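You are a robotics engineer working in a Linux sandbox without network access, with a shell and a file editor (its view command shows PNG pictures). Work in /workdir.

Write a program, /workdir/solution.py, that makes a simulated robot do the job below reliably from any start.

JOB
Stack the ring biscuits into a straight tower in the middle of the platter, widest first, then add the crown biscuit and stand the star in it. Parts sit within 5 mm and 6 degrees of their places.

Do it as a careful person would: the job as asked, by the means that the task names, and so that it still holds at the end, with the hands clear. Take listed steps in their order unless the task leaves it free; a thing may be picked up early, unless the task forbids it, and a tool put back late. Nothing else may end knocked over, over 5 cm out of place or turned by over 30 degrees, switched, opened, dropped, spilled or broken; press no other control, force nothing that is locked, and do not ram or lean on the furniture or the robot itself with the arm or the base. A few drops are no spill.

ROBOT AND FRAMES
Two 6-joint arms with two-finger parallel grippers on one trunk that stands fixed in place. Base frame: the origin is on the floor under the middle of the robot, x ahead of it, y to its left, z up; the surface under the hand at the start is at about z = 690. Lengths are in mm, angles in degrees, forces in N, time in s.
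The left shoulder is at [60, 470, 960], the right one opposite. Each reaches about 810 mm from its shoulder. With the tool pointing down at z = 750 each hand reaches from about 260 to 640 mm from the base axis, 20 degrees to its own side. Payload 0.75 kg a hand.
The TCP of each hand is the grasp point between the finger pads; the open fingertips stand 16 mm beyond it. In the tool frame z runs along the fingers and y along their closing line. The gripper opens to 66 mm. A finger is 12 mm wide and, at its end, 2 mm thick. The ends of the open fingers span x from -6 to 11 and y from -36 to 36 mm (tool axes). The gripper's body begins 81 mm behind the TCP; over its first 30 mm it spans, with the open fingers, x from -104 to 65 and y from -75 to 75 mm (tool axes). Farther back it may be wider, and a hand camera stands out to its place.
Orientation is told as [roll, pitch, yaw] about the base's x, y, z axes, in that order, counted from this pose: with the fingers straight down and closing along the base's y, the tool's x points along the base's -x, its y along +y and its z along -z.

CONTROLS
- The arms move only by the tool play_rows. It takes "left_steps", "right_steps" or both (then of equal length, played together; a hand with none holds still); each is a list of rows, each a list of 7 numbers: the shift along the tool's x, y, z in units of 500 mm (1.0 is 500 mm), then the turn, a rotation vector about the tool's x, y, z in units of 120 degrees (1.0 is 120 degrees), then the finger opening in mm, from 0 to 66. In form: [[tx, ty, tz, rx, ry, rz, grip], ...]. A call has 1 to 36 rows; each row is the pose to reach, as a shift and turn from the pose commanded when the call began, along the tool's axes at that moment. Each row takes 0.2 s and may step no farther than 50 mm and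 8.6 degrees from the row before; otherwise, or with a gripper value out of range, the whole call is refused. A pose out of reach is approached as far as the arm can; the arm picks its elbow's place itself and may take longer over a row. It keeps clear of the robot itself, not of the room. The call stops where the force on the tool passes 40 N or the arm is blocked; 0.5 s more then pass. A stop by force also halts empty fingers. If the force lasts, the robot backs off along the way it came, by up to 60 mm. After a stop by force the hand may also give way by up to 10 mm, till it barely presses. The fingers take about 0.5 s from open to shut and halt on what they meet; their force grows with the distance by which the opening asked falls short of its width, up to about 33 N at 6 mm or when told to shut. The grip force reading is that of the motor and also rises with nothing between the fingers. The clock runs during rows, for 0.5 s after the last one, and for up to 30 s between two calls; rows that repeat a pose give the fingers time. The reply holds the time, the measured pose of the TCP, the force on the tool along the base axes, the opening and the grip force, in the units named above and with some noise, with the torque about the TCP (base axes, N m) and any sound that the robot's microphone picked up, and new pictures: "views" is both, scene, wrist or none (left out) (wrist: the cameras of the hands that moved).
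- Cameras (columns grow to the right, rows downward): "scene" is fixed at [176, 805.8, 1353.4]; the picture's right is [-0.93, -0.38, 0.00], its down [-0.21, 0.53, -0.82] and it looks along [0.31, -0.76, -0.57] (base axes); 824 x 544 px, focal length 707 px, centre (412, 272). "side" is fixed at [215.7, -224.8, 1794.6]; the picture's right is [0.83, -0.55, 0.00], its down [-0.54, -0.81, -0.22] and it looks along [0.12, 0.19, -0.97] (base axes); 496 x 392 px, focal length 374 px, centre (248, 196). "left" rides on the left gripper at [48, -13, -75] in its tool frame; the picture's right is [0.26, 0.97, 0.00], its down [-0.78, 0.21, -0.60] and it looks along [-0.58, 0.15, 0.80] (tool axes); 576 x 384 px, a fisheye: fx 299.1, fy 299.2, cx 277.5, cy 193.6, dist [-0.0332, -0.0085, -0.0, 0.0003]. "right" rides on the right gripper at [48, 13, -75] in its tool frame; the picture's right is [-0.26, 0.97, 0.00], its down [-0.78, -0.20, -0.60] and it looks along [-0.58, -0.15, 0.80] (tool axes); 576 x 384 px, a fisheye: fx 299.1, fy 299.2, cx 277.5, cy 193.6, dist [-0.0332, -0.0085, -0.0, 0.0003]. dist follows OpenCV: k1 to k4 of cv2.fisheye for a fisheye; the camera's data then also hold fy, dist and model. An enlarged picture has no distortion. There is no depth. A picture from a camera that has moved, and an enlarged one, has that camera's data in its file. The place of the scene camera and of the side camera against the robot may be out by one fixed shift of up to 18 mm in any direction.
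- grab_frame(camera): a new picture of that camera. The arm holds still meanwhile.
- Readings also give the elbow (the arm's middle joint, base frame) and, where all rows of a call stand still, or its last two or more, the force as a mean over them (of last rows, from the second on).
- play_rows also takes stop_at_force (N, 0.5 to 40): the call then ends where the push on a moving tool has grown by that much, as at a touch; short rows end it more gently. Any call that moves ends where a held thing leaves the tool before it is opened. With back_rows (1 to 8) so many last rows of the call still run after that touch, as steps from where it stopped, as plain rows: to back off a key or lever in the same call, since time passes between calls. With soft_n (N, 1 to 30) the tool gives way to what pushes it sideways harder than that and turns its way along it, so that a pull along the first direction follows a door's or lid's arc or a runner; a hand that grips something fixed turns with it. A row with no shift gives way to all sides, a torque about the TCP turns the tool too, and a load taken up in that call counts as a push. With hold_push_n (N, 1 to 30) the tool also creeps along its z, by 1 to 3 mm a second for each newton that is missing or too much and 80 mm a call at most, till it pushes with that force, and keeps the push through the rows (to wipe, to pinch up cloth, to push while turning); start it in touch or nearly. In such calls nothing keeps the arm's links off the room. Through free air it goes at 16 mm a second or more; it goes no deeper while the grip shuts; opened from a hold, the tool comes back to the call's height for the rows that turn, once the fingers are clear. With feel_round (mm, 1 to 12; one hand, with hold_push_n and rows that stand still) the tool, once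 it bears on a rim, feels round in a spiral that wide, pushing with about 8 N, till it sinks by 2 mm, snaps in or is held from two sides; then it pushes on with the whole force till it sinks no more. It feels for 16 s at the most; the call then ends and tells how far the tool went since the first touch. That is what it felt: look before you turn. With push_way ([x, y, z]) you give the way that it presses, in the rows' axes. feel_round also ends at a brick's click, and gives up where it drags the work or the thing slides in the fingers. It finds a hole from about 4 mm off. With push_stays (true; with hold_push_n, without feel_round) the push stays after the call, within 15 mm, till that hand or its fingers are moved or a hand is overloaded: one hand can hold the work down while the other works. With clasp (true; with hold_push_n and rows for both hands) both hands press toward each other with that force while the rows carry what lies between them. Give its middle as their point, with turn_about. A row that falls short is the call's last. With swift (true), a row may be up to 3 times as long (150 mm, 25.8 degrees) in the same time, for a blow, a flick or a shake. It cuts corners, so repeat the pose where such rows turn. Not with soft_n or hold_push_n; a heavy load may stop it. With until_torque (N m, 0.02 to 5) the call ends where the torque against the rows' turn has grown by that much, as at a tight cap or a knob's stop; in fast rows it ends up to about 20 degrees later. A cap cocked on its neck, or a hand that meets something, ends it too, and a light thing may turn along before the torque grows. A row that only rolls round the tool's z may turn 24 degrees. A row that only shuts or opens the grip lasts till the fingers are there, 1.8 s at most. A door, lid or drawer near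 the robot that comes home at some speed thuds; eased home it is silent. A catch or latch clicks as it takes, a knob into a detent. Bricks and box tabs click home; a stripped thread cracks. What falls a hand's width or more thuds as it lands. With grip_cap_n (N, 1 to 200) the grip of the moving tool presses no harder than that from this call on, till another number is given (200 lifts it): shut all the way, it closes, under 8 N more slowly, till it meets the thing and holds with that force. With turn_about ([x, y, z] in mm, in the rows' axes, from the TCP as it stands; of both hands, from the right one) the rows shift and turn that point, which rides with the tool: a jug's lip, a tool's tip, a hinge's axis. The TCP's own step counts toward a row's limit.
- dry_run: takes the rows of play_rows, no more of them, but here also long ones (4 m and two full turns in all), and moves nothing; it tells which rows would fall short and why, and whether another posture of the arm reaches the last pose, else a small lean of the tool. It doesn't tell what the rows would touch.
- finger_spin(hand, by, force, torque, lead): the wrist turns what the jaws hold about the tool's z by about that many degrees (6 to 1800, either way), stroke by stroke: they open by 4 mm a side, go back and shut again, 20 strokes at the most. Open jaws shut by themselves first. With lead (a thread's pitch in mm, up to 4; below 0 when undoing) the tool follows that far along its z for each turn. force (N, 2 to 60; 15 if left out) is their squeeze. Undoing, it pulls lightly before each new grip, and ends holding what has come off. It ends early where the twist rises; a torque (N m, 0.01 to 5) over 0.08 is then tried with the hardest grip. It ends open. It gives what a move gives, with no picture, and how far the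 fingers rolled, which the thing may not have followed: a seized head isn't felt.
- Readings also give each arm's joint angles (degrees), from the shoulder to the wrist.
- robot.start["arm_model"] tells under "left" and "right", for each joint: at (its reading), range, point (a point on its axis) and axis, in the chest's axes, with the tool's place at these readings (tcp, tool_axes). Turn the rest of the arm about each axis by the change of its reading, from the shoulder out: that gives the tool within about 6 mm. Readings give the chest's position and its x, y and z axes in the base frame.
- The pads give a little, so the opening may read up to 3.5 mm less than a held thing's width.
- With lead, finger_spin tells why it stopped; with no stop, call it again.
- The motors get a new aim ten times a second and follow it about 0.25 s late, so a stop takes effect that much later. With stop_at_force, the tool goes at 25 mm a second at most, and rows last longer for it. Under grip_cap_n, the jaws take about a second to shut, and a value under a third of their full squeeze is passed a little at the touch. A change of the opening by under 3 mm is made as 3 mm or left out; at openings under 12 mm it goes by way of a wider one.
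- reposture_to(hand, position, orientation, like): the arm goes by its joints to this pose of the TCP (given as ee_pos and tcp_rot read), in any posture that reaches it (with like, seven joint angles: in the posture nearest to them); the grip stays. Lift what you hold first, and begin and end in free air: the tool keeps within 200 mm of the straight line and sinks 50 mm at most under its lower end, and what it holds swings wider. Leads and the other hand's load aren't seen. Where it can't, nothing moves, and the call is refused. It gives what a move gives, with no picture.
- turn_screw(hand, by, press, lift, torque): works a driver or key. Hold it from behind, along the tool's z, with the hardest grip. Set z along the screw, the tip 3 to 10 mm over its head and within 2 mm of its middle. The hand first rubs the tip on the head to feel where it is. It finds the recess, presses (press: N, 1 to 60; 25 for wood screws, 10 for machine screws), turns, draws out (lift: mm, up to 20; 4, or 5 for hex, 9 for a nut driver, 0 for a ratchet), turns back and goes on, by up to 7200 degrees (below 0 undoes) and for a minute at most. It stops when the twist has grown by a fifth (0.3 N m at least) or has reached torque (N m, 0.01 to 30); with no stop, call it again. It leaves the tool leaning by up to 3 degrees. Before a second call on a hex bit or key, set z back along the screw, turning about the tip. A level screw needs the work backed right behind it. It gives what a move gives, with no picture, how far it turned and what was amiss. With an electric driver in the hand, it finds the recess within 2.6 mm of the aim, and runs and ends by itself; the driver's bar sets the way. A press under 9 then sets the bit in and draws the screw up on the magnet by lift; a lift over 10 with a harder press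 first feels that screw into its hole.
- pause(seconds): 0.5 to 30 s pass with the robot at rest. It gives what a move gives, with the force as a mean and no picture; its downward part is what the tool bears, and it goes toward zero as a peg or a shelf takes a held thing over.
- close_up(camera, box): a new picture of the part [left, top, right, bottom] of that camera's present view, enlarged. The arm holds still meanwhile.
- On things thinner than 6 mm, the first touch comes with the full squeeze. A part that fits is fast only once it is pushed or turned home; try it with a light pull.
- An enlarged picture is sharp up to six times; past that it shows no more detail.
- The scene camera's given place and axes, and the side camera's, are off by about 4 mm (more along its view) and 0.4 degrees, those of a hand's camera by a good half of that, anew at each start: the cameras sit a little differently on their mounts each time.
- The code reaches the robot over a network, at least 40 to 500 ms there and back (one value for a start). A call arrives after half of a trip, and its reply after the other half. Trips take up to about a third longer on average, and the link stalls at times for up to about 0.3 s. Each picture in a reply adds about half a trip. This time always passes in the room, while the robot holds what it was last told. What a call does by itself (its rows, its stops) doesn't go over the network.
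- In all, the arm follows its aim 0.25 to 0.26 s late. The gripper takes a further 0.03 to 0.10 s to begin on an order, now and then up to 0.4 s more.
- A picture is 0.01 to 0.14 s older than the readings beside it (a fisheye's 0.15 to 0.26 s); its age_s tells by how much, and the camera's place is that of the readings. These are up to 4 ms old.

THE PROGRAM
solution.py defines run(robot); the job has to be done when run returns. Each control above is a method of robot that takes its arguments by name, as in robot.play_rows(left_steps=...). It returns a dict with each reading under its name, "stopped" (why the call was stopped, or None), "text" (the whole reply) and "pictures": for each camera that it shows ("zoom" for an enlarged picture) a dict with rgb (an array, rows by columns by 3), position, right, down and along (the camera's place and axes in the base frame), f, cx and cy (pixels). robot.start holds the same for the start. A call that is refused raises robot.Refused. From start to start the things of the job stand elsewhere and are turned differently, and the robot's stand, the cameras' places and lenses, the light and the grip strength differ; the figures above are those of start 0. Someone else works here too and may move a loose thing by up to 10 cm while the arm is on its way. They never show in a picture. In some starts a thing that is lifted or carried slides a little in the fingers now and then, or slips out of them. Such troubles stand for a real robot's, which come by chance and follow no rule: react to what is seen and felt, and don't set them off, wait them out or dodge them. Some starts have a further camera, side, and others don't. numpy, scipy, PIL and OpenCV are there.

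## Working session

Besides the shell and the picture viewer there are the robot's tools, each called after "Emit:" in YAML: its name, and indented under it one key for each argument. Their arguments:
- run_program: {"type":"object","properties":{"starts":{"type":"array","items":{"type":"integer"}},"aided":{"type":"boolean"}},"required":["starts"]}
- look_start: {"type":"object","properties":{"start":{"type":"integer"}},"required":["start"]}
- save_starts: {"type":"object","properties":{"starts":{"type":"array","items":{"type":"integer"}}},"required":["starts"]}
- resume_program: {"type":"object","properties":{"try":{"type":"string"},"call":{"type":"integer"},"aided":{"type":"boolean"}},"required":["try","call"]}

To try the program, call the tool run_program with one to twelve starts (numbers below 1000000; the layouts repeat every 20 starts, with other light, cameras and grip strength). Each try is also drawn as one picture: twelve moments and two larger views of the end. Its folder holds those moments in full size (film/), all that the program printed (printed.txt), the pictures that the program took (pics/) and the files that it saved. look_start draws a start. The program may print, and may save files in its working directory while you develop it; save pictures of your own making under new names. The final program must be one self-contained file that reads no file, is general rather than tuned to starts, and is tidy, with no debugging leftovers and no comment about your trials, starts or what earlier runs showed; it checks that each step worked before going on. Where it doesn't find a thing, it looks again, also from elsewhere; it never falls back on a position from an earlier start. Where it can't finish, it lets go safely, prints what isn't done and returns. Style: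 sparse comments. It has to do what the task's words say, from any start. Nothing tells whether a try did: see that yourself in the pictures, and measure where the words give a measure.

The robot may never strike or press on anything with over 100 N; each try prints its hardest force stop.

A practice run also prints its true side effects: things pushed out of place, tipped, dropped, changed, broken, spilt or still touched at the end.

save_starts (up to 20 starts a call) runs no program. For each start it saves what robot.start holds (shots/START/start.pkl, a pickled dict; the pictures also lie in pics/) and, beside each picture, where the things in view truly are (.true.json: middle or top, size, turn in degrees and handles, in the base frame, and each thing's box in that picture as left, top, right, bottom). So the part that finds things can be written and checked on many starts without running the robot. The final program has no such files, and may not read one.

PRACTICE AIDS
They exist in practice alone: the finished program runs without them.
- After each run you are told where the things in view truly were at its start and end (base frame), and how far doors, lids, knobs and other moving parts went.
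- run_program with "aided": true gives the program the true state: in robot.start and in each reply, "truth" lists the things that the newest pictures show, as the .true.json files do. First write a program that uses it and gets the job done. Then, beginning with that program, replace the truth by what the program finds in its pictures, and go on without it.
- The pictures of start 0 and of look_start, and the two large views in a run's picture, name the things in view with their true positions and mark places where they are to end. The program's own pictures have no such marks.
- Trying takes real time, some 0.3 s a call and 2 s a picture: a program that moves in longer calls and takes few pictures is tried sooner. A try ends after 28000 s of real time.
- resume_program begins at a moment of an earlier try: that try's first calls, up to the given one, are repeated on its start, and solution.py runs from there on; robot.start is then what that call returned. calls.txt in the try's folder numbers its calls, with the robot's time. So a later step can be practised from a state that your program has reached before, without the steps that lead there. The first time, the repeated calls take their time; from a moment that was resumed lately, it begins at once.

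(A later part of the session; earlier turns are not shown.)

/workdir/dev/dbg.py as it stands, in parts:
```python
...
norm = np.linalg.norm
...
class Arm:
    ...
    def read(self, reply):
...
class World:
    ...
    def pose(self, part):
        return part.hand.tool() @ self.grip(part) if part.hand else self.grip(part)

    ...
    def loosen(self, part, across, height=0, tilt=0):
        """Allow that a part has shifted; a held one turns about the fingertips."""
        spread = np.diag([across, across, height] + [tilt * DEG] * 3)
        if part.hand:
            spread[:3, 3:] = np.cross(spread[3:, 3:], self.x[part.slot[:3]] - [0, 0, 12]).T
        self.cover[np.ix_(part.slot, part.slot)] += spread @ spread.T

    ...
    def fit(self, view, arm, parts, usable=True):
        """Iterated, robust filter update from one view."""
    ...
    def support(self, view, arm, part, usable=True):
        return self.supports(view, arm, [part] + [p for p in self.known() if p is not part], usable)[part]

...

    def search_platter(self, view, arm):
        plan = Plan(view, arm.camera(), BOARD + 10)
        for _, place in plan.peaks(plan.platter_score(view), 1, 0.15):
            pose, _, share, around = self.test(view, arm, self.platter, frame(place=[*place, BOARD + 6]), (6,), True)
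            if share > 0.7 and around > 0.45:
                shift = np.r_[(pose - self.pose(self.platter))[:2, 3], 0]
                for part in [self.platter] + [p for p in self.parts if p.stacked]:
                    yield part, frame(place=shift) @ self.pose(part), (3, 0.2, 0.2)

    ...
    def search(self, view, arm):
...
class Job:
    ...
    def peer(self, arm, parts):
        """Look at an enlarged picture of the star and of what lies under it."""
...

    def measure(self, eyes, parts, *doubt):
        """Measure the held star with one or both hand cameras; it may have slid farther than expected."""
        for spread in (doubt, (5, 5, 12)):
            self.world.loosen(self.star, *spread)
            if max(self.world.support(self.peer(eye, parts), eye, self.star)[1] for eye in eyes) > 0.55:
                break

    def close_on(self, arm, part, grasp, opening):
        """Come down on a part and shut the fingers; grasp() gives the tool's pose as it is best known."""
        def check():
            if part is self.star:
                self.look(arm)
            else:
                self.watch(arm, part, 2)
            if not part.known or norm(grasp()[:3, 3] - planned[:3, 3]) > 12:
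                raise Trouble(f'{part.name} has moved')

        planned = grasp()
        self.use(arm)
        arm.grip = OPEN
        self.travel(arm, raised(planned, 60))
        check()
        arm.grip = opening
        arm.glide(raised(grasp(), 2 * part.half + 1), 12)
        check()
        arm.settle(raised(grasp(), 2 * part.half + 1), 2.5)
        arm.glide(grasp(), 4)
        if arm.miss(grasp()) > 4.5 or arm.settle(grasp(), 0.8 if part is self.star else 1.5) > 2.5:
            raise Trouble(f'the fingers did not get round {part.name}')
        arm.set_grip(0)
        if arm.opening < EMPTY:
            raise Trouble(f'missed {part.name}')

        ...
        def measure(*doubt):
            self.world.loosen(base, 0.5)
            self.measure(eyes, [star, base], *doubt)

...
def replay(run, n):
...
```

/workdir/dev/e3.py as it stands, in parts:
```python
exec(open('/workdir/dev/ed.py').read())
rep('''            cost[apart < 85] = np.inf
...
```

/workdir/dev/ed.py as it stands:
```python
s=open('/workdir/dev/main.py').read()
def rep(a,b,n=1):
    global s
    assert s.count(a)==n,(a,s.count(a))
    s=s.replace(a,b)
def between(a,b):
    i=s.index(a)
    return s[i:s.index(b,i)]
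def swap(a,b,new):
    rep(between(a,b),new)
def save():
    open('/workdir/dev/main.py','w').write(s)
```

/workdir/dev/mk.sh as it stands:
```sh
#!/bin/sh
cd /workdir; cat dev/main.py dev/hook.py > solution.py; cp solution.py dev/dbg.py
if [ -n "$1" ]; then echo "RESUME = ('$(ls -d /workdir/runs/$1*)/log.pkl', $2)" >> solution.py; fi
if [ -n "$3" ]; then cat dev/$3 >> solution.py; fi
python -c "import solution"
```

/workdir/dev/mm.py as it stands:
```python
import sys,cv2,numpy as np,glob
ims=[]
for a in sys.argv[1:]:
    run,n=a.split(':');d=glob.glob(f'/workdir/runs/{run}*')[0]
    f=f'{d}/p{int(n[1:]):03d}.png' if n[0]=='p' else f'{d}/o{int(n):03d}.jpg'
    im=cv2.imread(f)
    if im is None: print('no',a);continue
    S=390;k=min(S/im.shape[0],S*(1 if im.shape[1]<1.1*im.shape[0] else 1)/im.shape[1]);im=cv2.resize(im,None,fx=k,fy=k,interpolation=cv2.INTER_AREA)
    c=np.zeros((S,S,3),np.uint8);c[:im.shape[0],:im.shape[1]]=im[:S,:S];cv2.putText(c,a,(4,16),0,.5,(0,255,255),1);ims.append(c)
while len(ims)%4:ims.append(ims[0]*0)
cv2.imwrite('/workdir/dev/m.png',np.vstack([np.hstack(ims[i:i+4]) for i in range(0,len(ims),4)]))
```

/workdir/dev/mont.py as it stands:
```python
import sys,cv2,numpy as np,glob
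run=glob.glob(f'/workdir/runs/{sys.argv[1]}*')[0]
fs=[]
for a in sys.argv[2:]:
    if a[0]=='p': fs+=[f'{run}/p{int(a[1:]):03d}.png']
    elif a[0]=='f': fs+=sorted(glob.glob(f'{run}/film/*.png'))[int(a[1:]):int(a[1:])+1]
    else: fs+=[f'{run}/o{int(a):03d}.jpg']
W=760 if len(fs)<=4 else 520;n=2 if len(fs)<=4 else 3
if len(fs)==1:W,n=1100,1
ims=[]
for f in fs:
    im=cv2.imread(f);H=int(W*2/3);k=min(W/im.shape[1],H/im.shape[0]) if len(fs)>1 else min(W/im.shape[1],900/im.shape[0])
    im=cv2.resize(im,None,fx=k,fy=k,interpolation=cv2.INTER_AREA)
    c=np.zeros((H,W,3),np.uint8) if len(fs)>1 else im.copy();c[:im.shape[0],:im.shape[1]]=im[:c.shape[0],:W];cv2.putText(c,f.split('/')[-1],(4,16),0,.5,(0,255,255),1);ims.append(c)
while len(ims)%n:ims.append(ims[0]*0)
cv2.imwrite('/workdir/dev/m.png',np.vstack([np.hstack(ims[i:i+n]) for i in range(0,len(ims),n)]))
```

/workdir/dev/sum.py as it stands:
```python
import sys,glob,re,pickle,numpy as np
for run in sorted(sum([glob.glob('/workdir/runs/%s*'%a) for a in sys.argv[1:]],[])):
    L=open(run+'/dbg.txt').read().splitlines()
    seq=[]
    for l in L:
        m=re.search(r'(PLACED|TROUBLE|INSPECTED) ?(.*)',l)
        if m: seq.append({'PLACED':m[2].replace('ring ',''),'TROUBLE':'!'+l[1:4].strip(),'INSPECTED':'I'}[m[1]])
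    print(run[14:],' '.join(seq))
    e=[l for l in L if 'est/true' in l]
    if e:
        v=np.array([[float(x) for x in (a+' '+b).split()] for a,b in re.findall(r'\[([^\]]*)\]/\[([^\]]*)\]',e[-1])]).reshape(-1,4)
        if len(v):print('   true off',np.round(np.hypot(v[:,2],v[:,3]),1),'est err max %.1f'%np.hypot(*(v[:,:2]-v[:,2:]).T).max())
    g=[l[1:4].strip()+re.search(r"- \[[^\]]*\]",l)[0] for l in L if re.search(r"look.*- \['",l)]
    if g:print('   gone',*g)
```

```bash
cd /workdir; python dev/sum.py 042 | cut -c1-200; cat > dev/ends.py <<'EOF'
import sys,glob,cv2,numpy as np,re
ims=[]
for d in sorted(glob.glob('/workdir/runs/%s*'%sys.argv[1])):
    fs=sorted(glob.glob(d+'/pics/*left.png')+glob.glob(d+'/pics/*right.png'),key=lambda f:int(re.findall(r'(\d+)_',f.split('/')[-1])[0]))
    im=cv2.imread(fs[-2])
    r=(im[...,2].astype(int)-im[...,1]>70)&(im[...,1].astype(int)-im[...,0]<20)
    y,x=np.nonzero(r[:300,150:430]); 
    cx,cy=(int(np.median(x))+150,int(np.median(y))) if len(x) else (288,150)
    x0,y0=np.clip(cx-100,0,376),np.clip(cy-165,0,184)
    c=cv2.resize(im[y0:y0+200,x0:x0+200],(380,380),interpolation=cv2.INTER_CUBIC)[::-1,::-1].copy()
    cv2.putText(c,d.split('start')[1],(5,20),0,0.7,(0,255,255),2); ims.append(c)
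while len(ims)%4: ims.append(ims[0]*0)
cv2.imwrite('/workdir/dev/m.png',np.vstack([np.hstack(ims[i:i+4]) for i in range(0,len(ims),4)]))
EOF
python dev/ends.py 042
```

```text
042_start120 1 2 3 4 5 6 7 8 9 10 11 crown I star I
042_start123 1 2 3 4 5 6 7 8 !198 9 10 11 crown I star I
042_start125 1 2 3 4 5 6 7 8 9 10 11 crown I star I
042_start127 1 2 !81 3 4 !132 I 5 6 7 8 9 10 11 !290 crown I !355 star I
042_start128 1 2 3 4 5 6 7 8 9 10 !230 !252 11 crown I star I
   gone 29- ['ring 3'] 101- ['ring 6']
042_start133 1 2 3 4 5 6 7 8 9 10 11 crown I star I
042_start135 1 1 2 3 4 5 6 !180 I 7 !228 I I 8 9 10 11 crown I star I
   gone 46- ['ring 6']
042_start136 1 2 3 4 5 6 7 8 9 10 11 crown I !320 !351 star I
   gone 18- ['ring 2']
042_start137 1 2 3 4 5 6 6 7 8 9 10 11 crown I star I
042_start138 1 2 !84 3 4 5 6 7 8 9 10 11 crown I star I
042_start139 1 2 !83 I 3 4 5 6 7 8 !222 I I 9 10 11 crown I star I
042_start141 1 2 3 4 5 6 7 8 9 10 11 crown I star I
```

View /workdir/dev/m.png

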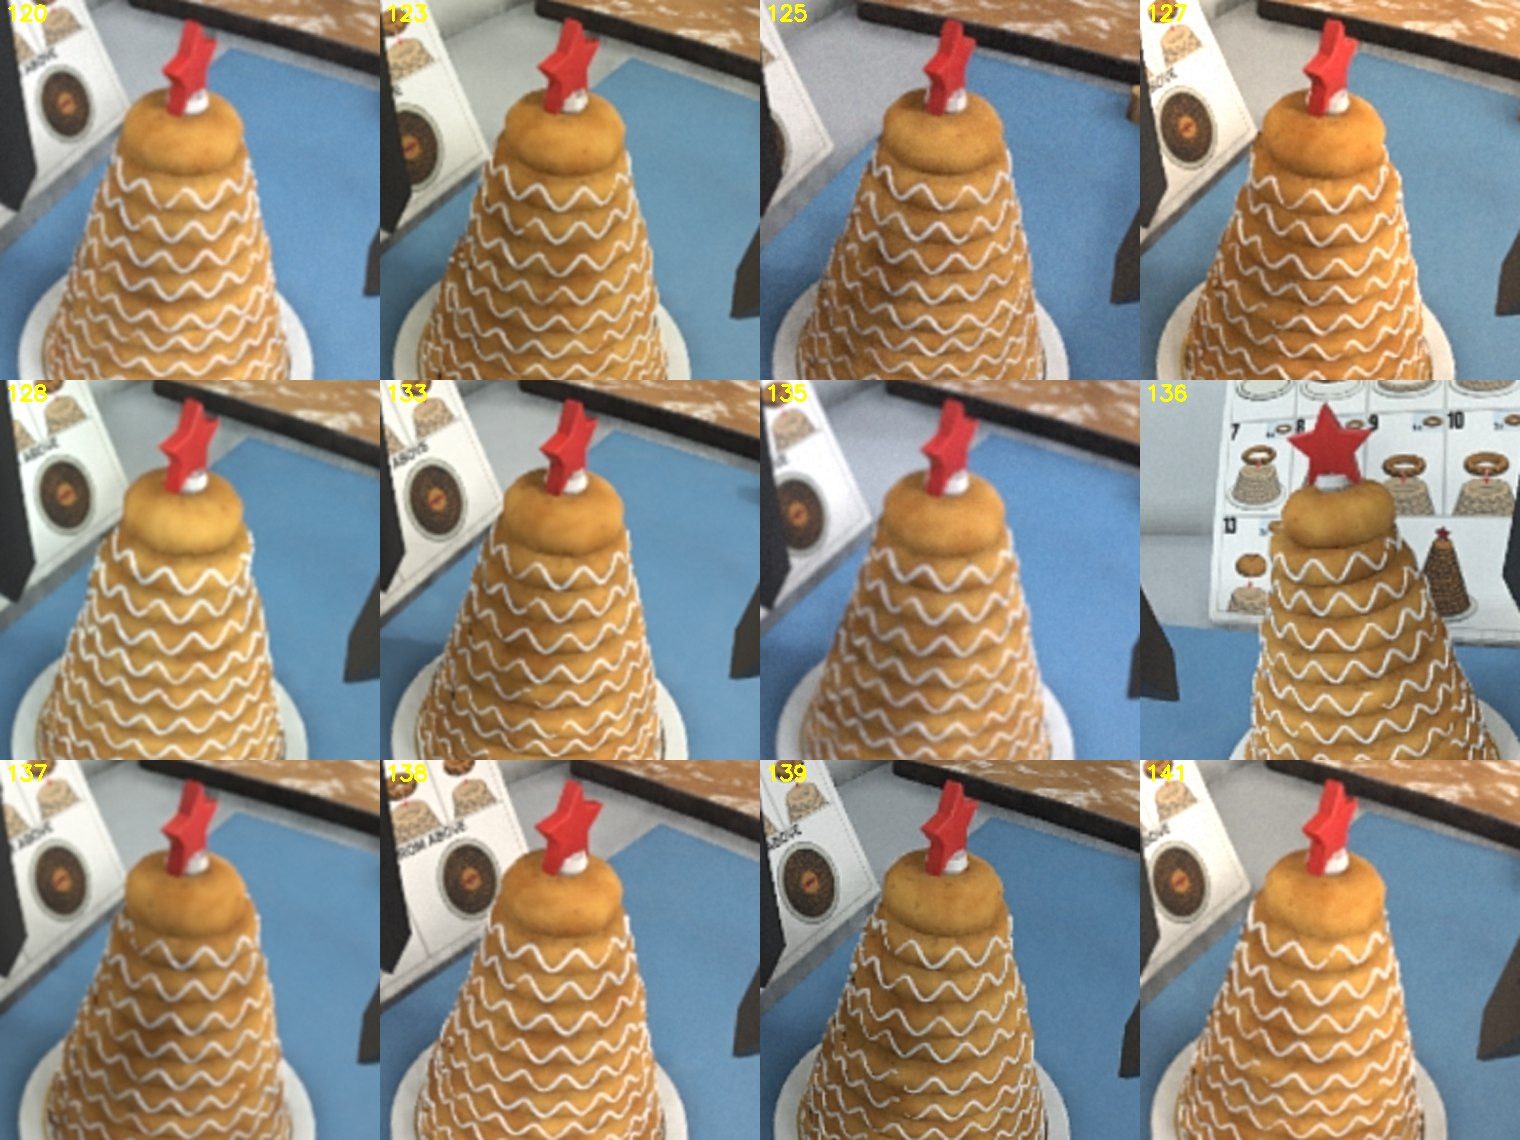

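```bash
cd /workdir; cp dev/main.py dev/main_v11.py; awk '/PLAN star/{f=1} f' runs/042_start136/dbg.txt | grep -E "peer|glide|settle|TROUBLE|grip|PLAN|PICKED" | sed 's/true \[None, None\]//' | cut -c1-150 | head -62
```

```text
[281   584s] PLAN star 3.9 right lean 50 aside -0 open 30 spin 180 to [560.2  44.1 889.7]
[284   595s]   glide right [ 1.2  0.8  0.1  0.3 -0.3  0.1] [-2.6 -3.4  1.1]
[285   595s]   settle right [ 1.2  0.7  0.2  0.3 -0.3  0.1] [-2.6 -3.4  1.1]
[286   600s]   glide right [ 0.8  1.   0.1  0.2 -0.1 -0.2] [-5.  -3.2  2.9]
[287   601s]   settle right [ 0.   0.4 -0.1  0.2 -0.  -0. ] [ 5.8  5.  -4.6]
[288   604s]   grip right 0 6.6 28.2
[289   608s]   glide right [-0.5 -0.4 -0.1  0.1 -0.1 -0.1] [ 5.4  5.3 -3. ]
[289   608s] PICKED star
[295   623s]   peer left [31.3 47.1 55.6] rel [ 0.1 -0.1 73. ] [0.5 0.4] yaw 51 
[296   623s]   peer right [20.  50.  44.4] rel [ 0.6 -0.4 72.7] [0.4 0.4] yaw 51 
[297   623s]   peer left [38.6 54.5 72.2] rel [-0.1  0.5 73.2] [14.5 -5. ] yaw 47 
[298   623s]   peer right [17.2 42.1 33.3] rel [ 2.2 -0.9 71.4] [14.7 -5.9] yaw 48 
[299   635s]   glide right [ 0.8  0.6  0.2 -0.2 -0.2  0.1] [ 7.3  8.1 -1.1]
[300   635s]   peer left [30.6 50.2 61.1] rel [ 1.4  0.1 65.5] [ 0.8 -0.5] yaw 52 
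[301   635s]   peer right [18.3 38.6 38.9] rel [ 1.3  0.4 66.1] [ 0.5 -0.5] yaw 53 
[302   635s]   peer left [35.1 58.3 72.2] rel [ 2.   0.5 66.8] [7.7 2.6] yaw 48 
[303   635s]   peer right [15.  32.9 33.3] rel [ 2.5  0.2 66.5] [7.8 2.5] yaw 48 
[304   642s]   glide right [-0.1  1.1  1.2  0.  -0.1  0. ] [ 4.3  6.4 -3.6]
[305   642s]   peer left [20.1 41.8 16.7] rel [-0.6  0.2 57.5] [-0.4  0.1] yaw 52 
[306   642s]   peer right [16.5 39.2 50. ] rel [-0.8  0.6 58.2] [-0.3  0.2] yaw 53 
[307   642s]   peer left [26.1 58.3 55.6] rel [-1.8 -0.5 58. ] [-9.1  9.5] yaw 50 
[308   642s]   peer right [ 9.4 22.3 33.3] rel [-3.1  0.1 59. ] [-9.4  9.4] yaw 50 
[312   650s]   settle right [ -1.3   0.6  -0.4  -8.8 -10.1   0.1] [0.4 0.8 1.4]
[313   656s]   glide right [ 2.6 -0.2  4.8  0.3 -0.4 -0.4] [-2.4 -2.6  4.7]
[314   656s]   peer left [22.9 39.9 22.2] rel [ 2.9 -1.9 51.8] [-0.7 -0.2] yaw 50 
[315   656s]   peer right [10.7 23.  33.3] rel [ 2.9 -1.7 51.6] [-1.1 -0.2] yaw 49 
[316   656s]   peer left [38.9 68.9 66.7] rel [ 4.  -1.1 50.3] [-14.1  -6.7] yaw 55 
[317   656s]   peer right [20.4 46.2 61.1] rel [ 3.  -0.5 51.1] [-14.   -6.5] yaw 56 
[318   666s]   glide right [ 0.1  1.4  5.4  0.2 -0.3  0.2] [-6.9 -8.1  1.8]
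[319   666s]   peer left [52.3 66.9 77.8] rel [ 0.7  2.  52.4] [-0.5 -0.7] yaw 51 
[320   666s]   peer right [27.9 52.  72.2] rel [ 1.5  1.8 52.4] [-0.5 -0.7] yaw 51 
[320   666s] TROUBLE the stem did not go in
[322   673s]   glide left [-0.6  0.3 -0.5 -0.1  0.1  0.1] [-0.1  0.4 -2.9]
[324   676s]   glide right [-0.1 -0.2 -2.5 -0.3  0.   0.2] [ 0.8  0.2 -4.1]
[330   682s]   peer left [28.2 47.7 44.4] rel [ 1.8 -2.7 76.6] [-0.2 -0.2] yaw 51 
[331   682s]   peer right [18.6 47.9 38.9] rel [ 1.4 -2.6 76.7] [-0.6  0.4] yaw 50 
[332   682s]   peer left [31.9 47.5 72.2] rel [-1.6 -0.7 78.9] [ 19.9 -11.2] yaw 48 
[333   682s]   peer right [14.8 50.5 27.8] rel [ 3.2 -3.6 75.4] [ 19.1 -11.2] yaw 50 
[335   696s]   glide right [ 0.3  1.   3.4  0.2 -0.4  0.3] [4.3 4.5 0. ]
[336   696s]   peer left [33.9 57.4 77.8] rel [ 0.6  0.5 68.3] [ 3.1 -1.3] yaw 49 
[337   696s]   peer right [13.3 31.  27.8] rel [ 0.9  0.5 68.8] [ 2.5 -1.7] yaw 52 
[338   700s]   glide right [ 0.7  1.3  1.2  0.3 -0.1  0.5] [ 1.1 -0.4  1.7]
[339   700s]   peer left [22.3 46.5 16.7] rel [ 0.6  1.4 57.8] [-0.4 -0.4] yaw 52 
[340   700s]   peer right [24.5 51.1 55.6] rel [ 0.8  1.5 57.9] [-1.3  0.7] yaw 52 
[341   700s]   peer left [24.4 52.7 27.8] rel [-0.2  1.3 55.9] [-6.9 -2.6] yaw 52 
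[342   700s]   peer right [19.7 40.9 50. ] rel [-0.7  1.3 56.8] [-8.1 -1.6] yaw 56 
[343   705s]   settle right [-0.1  0.1 -0.1  1.3 -7.9  4.8] [-5.1 -6.6  1. ]
[344   709s]   glide right [-0.   1.5  3.3  0.1 -0.6  0.3] [-6.3 -8.1  1.4]
[345   709s]   peer left [27.9 48.7 33.3] rel [ 0.7  1.7 50.7] [-0.4  0.2] yaw 51 
[346   709s]   peer right [15.3 26.9 33.3] rel [ 0.6  2.  51.1] [-0.7  0.3] yaw 52 
[347   709s]   peer left [29.3 53.6 44.4] rel [ 0.5  2.2 51.2] [-5.   5.7] yaw 48 
[348   709s]   peer right [16.6 29.  38.9] rel [ 0.3  2.4 51.4] [-4.4  4.9] yaw 49 
[349   716s]   glide right [ 0.5  0.6  5.3  0.2 -0.7  0.3] [8.3 9.8 0.8]
[350   716s]   peer left [31.9 55.1 33.3] rel [ 1.   0.8 52.3] [-0.9  0.2] yaw 51 
[351   716s]   peer right [15.9 32.9 44.4] rel [ 1.3  0.8 52.3] [-1.1  0.3] yaw 51 
[351   716s] TROUBLE the stem did not go in
[353   722s]   glide left [-0.3 -0.2  2.2 -0.3 -0.   0.1] [-1.6  0.2 -2.8]
[355   726s]   glide right [-0.1  0.  -1.3 -0.1  0.2  0. ] [ 0.5  1.2 -2.8]
[361   732s]   peer left [27.4 59.4 33.3] rel [ 2.1  4.1 77.9] [-3.2  1.8] yaw 63 
[362   732s]   peer right [16.4 40.9 38.9] rel [ 3.2  3.3 77. ] [-2.8  1.5] yaw 63 
[363   737s]   glide right [ 0.4  0.8  1.7  0.2 -0.2 -0.1] [ 8.2  8.  -1.1]
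[364   737s]   peer left [32.  50.7 66.7] rel [ 0.8  2.4 66.9] [ 0.3 -0.4] yaw 61 
```

```bash
cd /workdir; python dev/mm.py 042_start136:295 042_start136:296 042_start136:305 042_start136:306 042_start136:p295 042_start136:p296 042_start136:p305 042_start136:p306
```

```text
(no output)
```

View /workdir/dev/m.png

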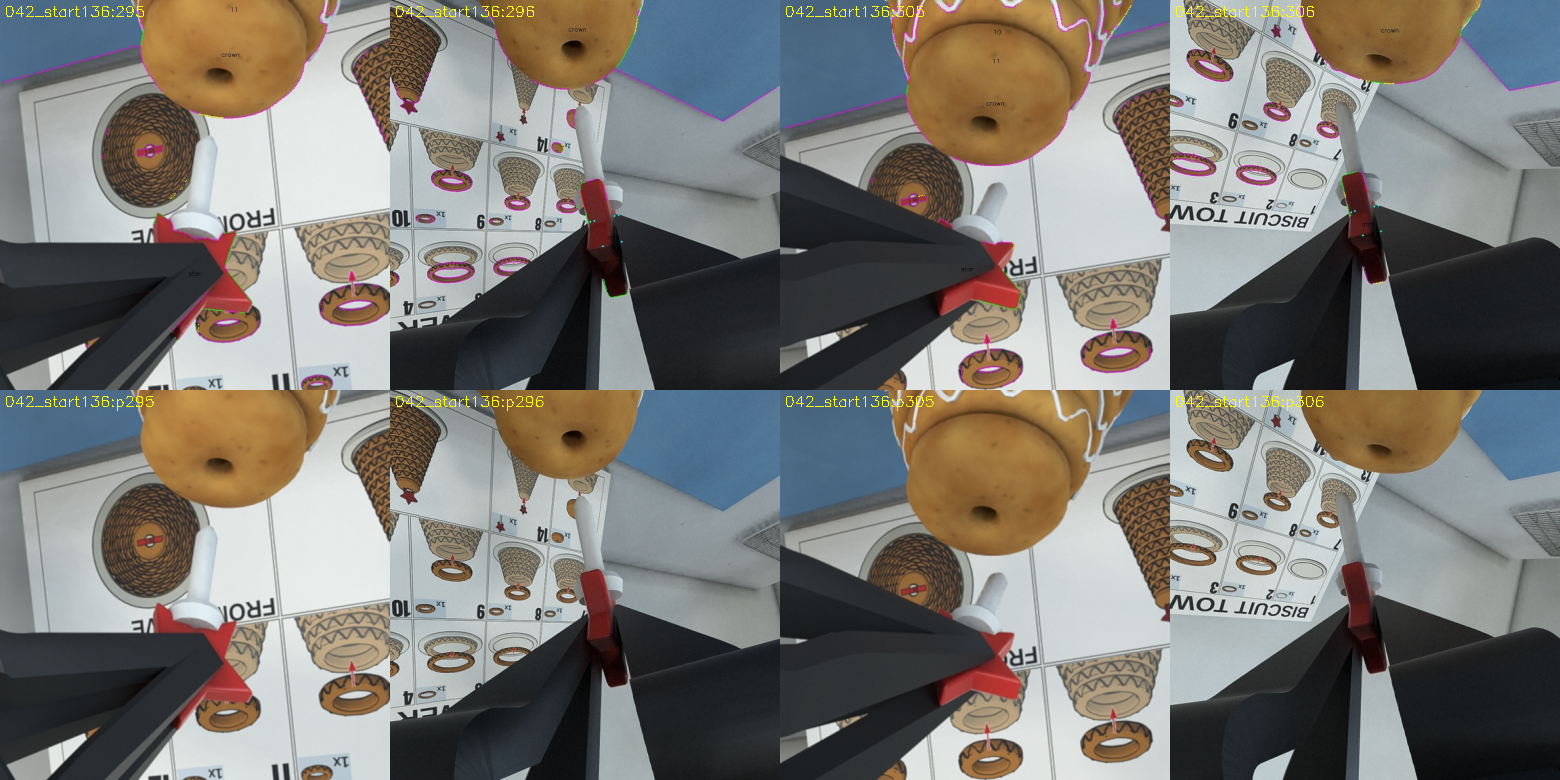

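```bash
cd /workdir; for f in runs/0[124]*/dbg.txt runs/03*/dbg.txt; do n=$(grep -c "stem did not" $f); p=$(grep -c "PLACED star" $f); l=$(grep "PLAN star" $f | head -1 | sed -E 's/.*star ([0-9.]+) (left|right) lean ([0-9-]+).*to \[ *([0-9]+).*/\2 \3 x\4/'); [ -n "$l" ] && echo "$l $n $(echo $f | cut -d/ -f2)"; done | awk '{k=$1" "$2" "$3; sub(/[0-9]$/,"",k); c[k]++; if($4>0){b[k]=b[k]" "$5"("$4")"}} END{for(k in c) print k, c[k], b[k]}' | sort | cut -c1-200;  awk '/PLAN star/{f=1} f' runs/042_start127/dbg.txt | grep -E "peer|glide|settle|TROUBLE|grip|PLAN|PICKED" | sed 's/true \[None, None\]//' | cut -c1-150 | sed -n 8,32p
```

```text
[368 745s] PLAN 1  inf(star)
[372 699s] PLAN 1  inf(star)
right 0 x45 3 
right 0 x56 1 
right 10 x40 2 
right 20 x40 1 
right 20 x46 7  022_start106(4) 024_start106(1)
right 30 x41 3 
right 30 x42 2 
right 30 x46 3  042_start127(1)
right 30 x50 1 
right 30 x51 1 
right 40 x45 5 
right 40 x46 7 
right 40 x50 1 
right 40 x51 1 
right 50 x45 3 
right 50 x46 2 
right 50 x50 5  021_start20(3) 026_start20(6)
right 50 x54 1 
right 50 x55 1  019_start28(1)
right 50 x56 4  042_start136(2)
right 60 x51 1 
right 60 x55 9  026_start23(5)
right 60 x56 2 
right 70 x51 3 
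right 70 x55 1 
[335   685s] PICKED star
[341   702s]   peer left [10.7 18.9 33.3] rel [ 0.2  1.7 75.3] [-0.5  0. ] yaw 91 
[342   702s]   peer right [42.6 64.3 61.1] rel [ 0.3  2.2 74.7] [2.8 4.1] yaw 91 
[343   708s]   glide right [-0.6  0.2 -0.8  0.2  0.   0. ] [ 7.   6.9 -0.6]
[344   708s]   peer left [11.5 14.9 44.4] rel [ 0.1 -0.2 64.6] [0.1 0.3] yaw 91 
[345   708s]   peer right [42.3 61.7 72.2] rel [-0.2 -0.2 64.3] [0.2 1.2] yaw 91 
[346   711s]   glide right [ 0.8 -0.4  0.2 -0.2 -0.2 -0.1] [ 7.8  7.3 -0.3]
[347   711s]   peer left [11.3 13.1 33.3] rel [ 1.2 -0.8 57.3] [-0.2  0.4] yaw 91 
[348   711s]   peer right [42.7 62.6 61.1] rel [ 0.9 -0.6 57.3] [-0.1  0.9] yaw 91 
[349   714s]   settle right [ 0.6 -0.7  0.  -0.5 -0.4  0.3] [2.2 1.6 1.9]
[350   716s]   glide right [ 3.   1.9  9.4  0.9 -0.8 -0.2] [-1.1 -0.5  8. ]
[351   716s]   peer left [10.2 12.3 22.2] rel [ 3.3  1.9 56.6] [-0.8 -0.7] yaw 91 
[352   716s]   peer right [42.  58.3 61.1] rel [ 2.8  1.8 56.4] [-0.6 -0.6] yaw 91 
[353   719s]   glide right [ 3.1  2.5  9.2  1.1 -0.9 -0.4] [ 2.  -0.1  8.6]
[354   719s]   peer left [12.1 14.9 27.8] rel [ 3.6  2.5 56.4] [-0.8 -0.8] yaw 90 
[355   719s]   peer right [42.8 58.2 61.1] rel [ 3.1  2.4 56.4] [-0.8 -0.7] yaw 90 
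[355   719s] TROUBLE the stem did not go in
[357   725s]   glide left [ 0.2  0.4  0.9 -0.  -0.   0.1] [-0.1 -1.  -3.4]
[359   729s]   glide right [0.4 0.9 2.1 0.1 0.1 0.1] [ 1.  -0.2 -3.3]
[365   734s]   peer left [40.  65.2 61.1] rel [-3.2 -0.5 72. ] [-3.  -6.4] yaw 94 
[366   734s]   peer right [53.6 73.2 72.2] rel [-2.3 -1.3 70.4] [-3.3 -6.4] yaw 91 
[367   740s]   glide right [-0.7  0.8  0.2  0.1  0.1 -0.1] [-7.  -6.  -0.2]
[368   740s]   peer left [45.5 71.8 61.1] rel [-0.6  0.6 65. ] [-0.2 -0.7] yaw 90 
[369   740s]   peer right [53.8 81.5 72.2] rel [-0.7  0.2 64.5] [-0.3 -0.7] yaw 89 
[370   744s]   glide right [ 0.1  0.1  0.8  0.   0.1 -0. ] [-5.6 -4.6 -0.5]
```

```bash
cd /workdir; python dev/mm.py 042_start127:341 042_start127:342 042_start127:347 042_start127:351 042_start127:p352 042_start127:365 042_start127:366 042_start127:368
```

```text
(no output)
```

View /workdir/dev/m.png

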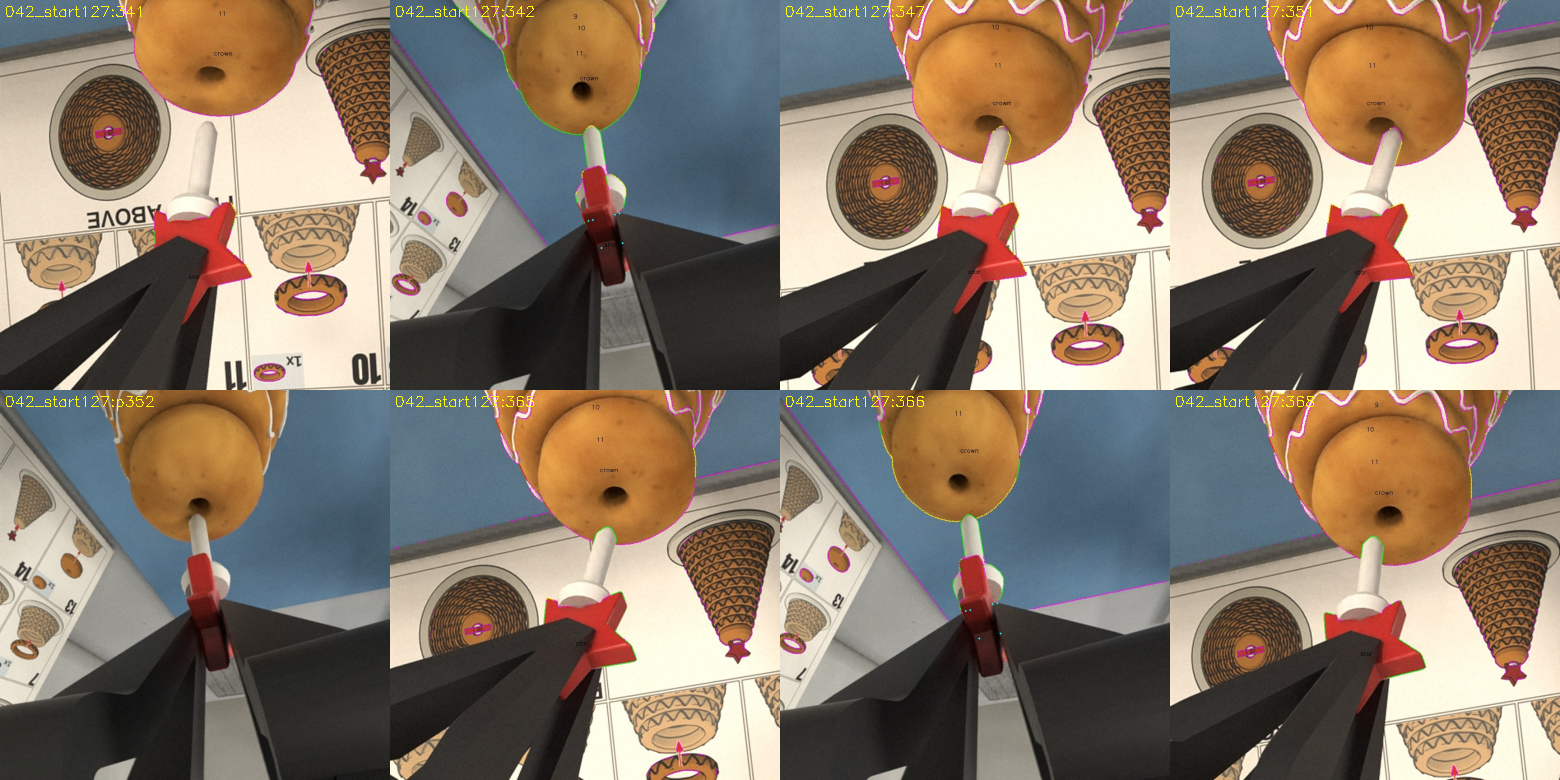

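```bash
cd /workdir; python - <<'EOF'
exec(open('/workdir/dev/ed.py').read())
swap('''    def measure(self, eyes, parts, *doubt):
''', '''    def close_on(self, arm, part, grasp, opening):
''', '''    def measure(self, eyes, parts, *doubt):
        """Measure the held star with one or both hand cameras."""
        self.world.loosen(self.star, *doubt)
        self.world.allow_slide([(self.peer(eye, parts), eye) for eye in eyes], parts)

''')
rep('''    def search_platter(self, view, arm):
''', '''    def allow_slide(self, sights, parts):
        """Believe that the star has slid far in the fingers only if that explains much more of its outline."""
        def outline():
            return sum(self.support(view, eye, self.star)[0] for view, eye in sights)

        start = self.x.copy(), self.cover.copy()
        best = 1.25 * outline() + 6, *start
        for order in (sights, sights[::-1]):
            self.x[:], self.cover = start[0], start[1].copy()
            self.loosen(self.star, 4, 4, 10)
            for view, eye in order:
                self.fit(view, eye, parts)
            best = max(best, (outline(), self.x.copy(), self.cover), key=lambda trial: trial[0])
        self.x[:], self.cover = best[1:]

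    def search_platter(self, view, arm):
''')
save()
EOF
sh dev/mk.sh; cat > dev/slide.py <<'EOF'
from dbg import *
import sys,glob,re
def pairs(run):
    L=open(f'/workdir/runs/{run}/dbg.txt').read().splitlines()
    out=[];on=False;prev=None;last=''
    for l in L:
        if 'PICKED star' in l: on=True
        if 'PLACED star' in l or re.search(r'grip (left|right) [1-9]',l): on=False
        if on and ('glide' in l or 'travel' in l): prev=[];out.append(prev)
        if on and 'peer' in l and prev is not None and len(prev)<2: prev.append(int(l[1:4]))
    return [p for p in out if len(p)==2]
for run in sys.argv[1:]:
    row=[]
    for a,b in pairs(run)[:int(4)]:
        j2,e2,v2=replay(run,b)
        job,e1,v1=replay(run,a)
        e2=job.arms[e2.name=='right']
        W=job.world; parts=[job.star,job.crown]
        W.fit(v1,e1,parts);W.fit(v2,e2,parts)
        S=[(v1,e1),(v2,e2)]
        o=lambda:[round(W.support(v,e,job.star)[0]) for v,e in S]
        tip=lambda:W.pose(job.star)[:3]@[0,0,-44,1]
        b0,t0=o(),tip()
        W.allow_slide(S,parts)
        row.append('%d %s'%(a,b0)+(' -> %s tip %s'%(o(),tip()-t0) if norm(tip()-t0)>0 else ''))
    print(run,' | '.join(row))
EOF
cd dev; python slide.py $(cd ../runs; ls -d 042*)
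```

```text
042_start120 310 [35, 67] | 313 [33, 66] | 316 [47, 65] | 321 [61, 57]
042_start123 304 [34, 35] | 307 [38, 35] | 310 [31, 37] -> [58, 41] tip [-0.1 -0.  -2.8] | 314 [32, 26] -> [60, 29] tip [-0.2 -0.1 -3. ]
042_start125 304 [38, 57] | 307 [50, 54] | 310 [63, 54] | 313 [66, 47]
042_start127 341 [36, 53] | 344 [13, 42] -> [51, 54] tip [ 1.   3.7 -5.1] | 347 [11, 43] -> [62, 54] tip [ 1.2  4.6 -5. ] | 351 [11, 42] -> [62, 54] tip [ 1.4  5.2 -5.1]
042_start128 328 [36, 42] | 331 [50, 43] | 334 [60, 45] | 338 [63, 33]
042_start133 293 [32, 76] | 296 [35, 74] | 299 [51, 74] | 302 [55, 60]
042_start135 374 [34, 70] | 377 [38, 71] | 380 [49, 71] | 385 [56, 59]
042_start136 295 [31, 20] | 300 [29, 16] | 305 [20, 18] | 314 [23, 11] -> [40, 24] tip [10.4  6.   0.8]
042_start137 356 [33, 73] | 359 [38, 72] | 362 [56, 73] | 366 [54, 62]
042_start138 311 [57, 21] | 314 [64, 21] | 317 [72, 27] | 325 [65, 26]
042_start139 366 [51, 70] | 369 [41, 69] | 372 [45, 71] | 379 [54, 60]
042_start141 302 [44, 70] | 305 [45, 74] | 308 [60, 74] | 312 [65, 63]
```

```bash
cd /workdir; for s in 123 127; do grep -B7 -A7 "did not get round" runs/042_start$s/dbg.txt | grep -E "look|glide|settle|TROUBLE|watch" | sed 's/true None//' | cut -c1-170; echo; done; grep -B16 -A3 "was not held" runs/042_start128/dbg.txt | sed 's/true None//' | cut -c1-170
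```

```text
[195   372s]   look right cam [-0.5  0.2 -0.2  0.1  0.1 -0. ] + [] - [] [('ring 9', array([-1. ,  0.1, -0. ]))] 
[195   372s]   watch ring 9 [221.4  97.9 100. ] [402.5  65.  708.1] [ 0.2 -0.1] 
[196   374s]   glide right [ 0.8  1.4  0.9  0.1 -0.1 -0.3] [-3.9 -5.9  3.7]
[197   374s]   look right cam [-0.1  0.2 -0.2 -0.   0.   0.1] + [] - [] [] 
[197   374s]   watch ring 9 [182.8  98.2 100. ] [401.8  65.4 708.1] [ 0.2 -0.1] 
[197   374s]   settle right [ 1.3  1.2  0.7  0.1 -0.1 -0.2] [-3.9 -5.9  3.7]
[198   377s]   glide right [ 1.   3.3  3.1  0.7 -0.2  0.2] [-0.7 -2.6  3.3]
[198   377s] TROUBLE the fingers did not get round ring 9
[201   382s]   glide right [-0.4 -0.  -1.3 -0.1  0.2 -0.1] [ 2.   6.9 -4.3]
[204   385s]   look right cam [-0.1 -0.1  0.3 -0.1 -0.1 -0.1] + [] - [] [('ring 9', array([ 1.1, -0.2, -0. ]))] 
[204   385s]   watch ring 9 [152.5 100.   66.7] [402.9  65.3 708.1] [ 0.2 -0.1] 
[205   388s]   glide right [ 1.7  0.7  1.1  0.5 -0.2 -0.3] [-2.2 -4.2  2.3]
[206   388s]   look right cam [-0.1 -0.  -0.4  0.1  0.  -0. ] + [] - [] [] 

[ 78   153s]   look right cam [ 0.  -0.  -0.3 -0.1 -0.   0. ] + [] - [] [] 
[ 78   153s]   watch ring 3 [298.6  99.1  72.2] [ 529.5 -197.8  708. ] [-0.   0.2] 
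[ 79   156s]   glide right [-0.3 -1.  -0.9 -0.1  0.2  0.1] [-1.1  0.2  1.5]
[ 80   156s]   look right cam [ 0.  -0.1 -0.1 -0.1 -0.  -0. ] + [] - [] [] 
[ 80   156s]   watch ring 3 [223.   97.   66.7] [ 529.5 -198.   708. ] [-0.   0.2] 
[ 80   156s]   settle right [-0.2 -0.9 -0.9 -0.2  0.2  0. ] [-1.1  0.2  1.5]
[ 81   159s]   glide right [ 3.9  2.   2.1  0.3 -0.4  0.1] [-1.5 -0.7  2.2]
[ 81   159s] TROUBLE the fingers did not get round ring 3
[ 84   164s]   glide right [-0.9 -0.7 -1.2 -0.1  0.3 -0.2] [ 4.4  2.1 -4.3]
[ 87   168s]   look right cam [ 0.1  0.1  0.1  0.  -0.   0. ] + [] - [] [] 
[ 87   168s]   watch ring 3 [294.2  97.8  72.2] [ 529.5 -197.9  708. ] [-0.   0.2] 
[ 88   170s]   glide right [-2.1 -0.9 -2.  -0.2  0.6  0.1] [-2.6 -2.4  2.4]
[ 89   170s]   look right cam [-0.1 -0.2 -0.1 -0.  -0.  -0. ] + [] - [] [] 
[287   585s]   look left cam [ 0.  -0.1 -0.2 -0.   0.   0. ] + [] - [] [] 
[287   585s]   watch crown [ 89.6 100.   77.8] [ 280.8 -132.   710.8] [ 0.2 -0. ] 
[288   588s]   glide left [ 0.5 -1.2  0.9 -0.2 -0.2  0.1] [-2.6  7.2  2. ]
[289   588s]   look left cam [-0.   0.  -0.1 -0.  -0.  -0. ] + [] - [] [] 
[289   588s]   watch crown [121.4 100.  100. ] [ 280.8 -131.   710.8] [ 0.2 -0. ] 
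[289   588s]   settle left [ 0.5 -2.2  0.9 -0.2 -0.3  0.1] [-2.6  7.2  2. ]
[290   591s]   glide left [ 1.5 -4.   5.  -0.8 -0.6  0. ] [ 0.  -0.7  1.7]
[290   591s] TROUBLE the fingers did not get round crown
[292   595s]   glide left [ 0.2  1.   1.4  0.1 -0.1  0.1] [ 4.  -7.8 -4.6]
[296   599s]   look left cam [ 0.1  0.1 -0.1  0.  -0.   0. ] + [] - [] [] 
[296   599s]   watch crown [ 97.2 100.   83.3] [ 280.9 -131.8  710.8] [ 0.2 -0. ] 
[297   602s]   glide left [-0.2 -0.   0.5  0.2 -0.  -0.1] [-2.8  6.2  2.4]
[298   602s]   look left cam [ 0.  0. -0. -0. -0.  0.] + [] - [] [] 

[243   464s]   glide left [-0.1 -1.  -0.9 -0.1  0.   0.1] [-2.7  4.5  2.3]
[243   464s]   settle left [-0.1 -1.  -0.9 -0.1  0.   0.1] [-2.7  4.5  2.3]
[244   466s]   grip left 0 53.3 11.0
[245   469s]   glide left [ 0.3 -0.4  0.6 -0.  -0.1  0.1] [ 4.5 -5.1 -3.8]
[246   469s]   look left cam [ 0. -0.  0.  0. -0. -0.] + [] - [] [] 
[246   469s]   watch ring 11 [83.8 94.8 94.4] [421.5 233.4 743.5] [-0.4 -0.5] 
[246   469s] PICKED ring 11
[246   469s]     ring 11 known [421.5 233.4 743.5] tilt 0.6 
[247   477s]   travel left [548.8  -8.9 892.9] [-1.1 -0.3 -1.1 -0.1  0.1  0.2]
[248   477s]   look left cam [-0.1  0.   0.3 -0.  -0.1 -0. ] + [] - [] [] 
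[248   477s]   look left cam [-0.1  0.1  0.1  0.  -0.  -0. ] + [] - [] [('ring 11', array([-1. ,  0.3,  2.3]))] 
[248   477s]   watch ring 11 [64.6 55.  83.3] [555.8 -16.2 879.9] [-1.4  0.7] 
[249   485s]   travel left [418.3 225.9 754. ] [ 0.7 -1.2 -0.5 -0.1 -0.1 -0.2]
[250   488s]   glide left [ 1.1  0.2 -0.  -0.3  0.2  0.1] [-3.1  2.2  3.1]
[251   490s]   grip left 64 64.3 0.1
[252   493s]   glide left [-0.1 -0.2 -0.4  0.  -0.1  0.3] [ 3.2 -4.3 -3.6]
[252   493s] TROUBLE ring 11 was not held as planned
[254   497s]   glide left [-0.2 -0.  -0.3  0.1  0.1  0. ] [ 3.8 -4.2 -3. ]
[257   504s]   travel left [372.9 244.7 861.3] [ 0.7 -0.6 -0.4  0.3 -0.1  0.1]
[258   504s]   look left cam [-0.1  0.2 -0.1  0.   0.   0.1] + ['ring 11'] - [] [] 
```

```bash
cd /workdir; python dev/mont.py 042_start128 248 2>&1 | tail -1; python - <<'EOF'
import cv2,numpy as np
a=cv2.imread('/workdir/runs/042_start128/o248.jpg');b=cv2.imread('/workdir/runs/037_start22/o363.jpg')
cv2.imwrite('/workdir/dev/m.png',np.hstack([a[0:560,200:950],b[0:560,200:950]]))
EOF
for f in runs/042*/dbg.txt; do grep "watch ring 11" $f | sed -E 's/.*ring 11 \[ *([0-9.]+) +([0-9.]+).*/\2/' | cut -d. -f1 | tr '\n' ' '; echo; done
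```

```text
90 87 88 80 84 91 
97 89 93 59 66 97 
99 98 97 100 100 100 
90 92 89 93 89 93 
97 78 77 92 91 94 55 93 93 91 58 65 100 86 100 
95 94 95 97 96 100 
92 94 90 94 97 95 
91 95 95 89 95 88 
89 96 97 96 96 100 
93 91 93 90 92 98 
97 97 97 96 95 100 91 98 
89 94 94 91 86 100 
```

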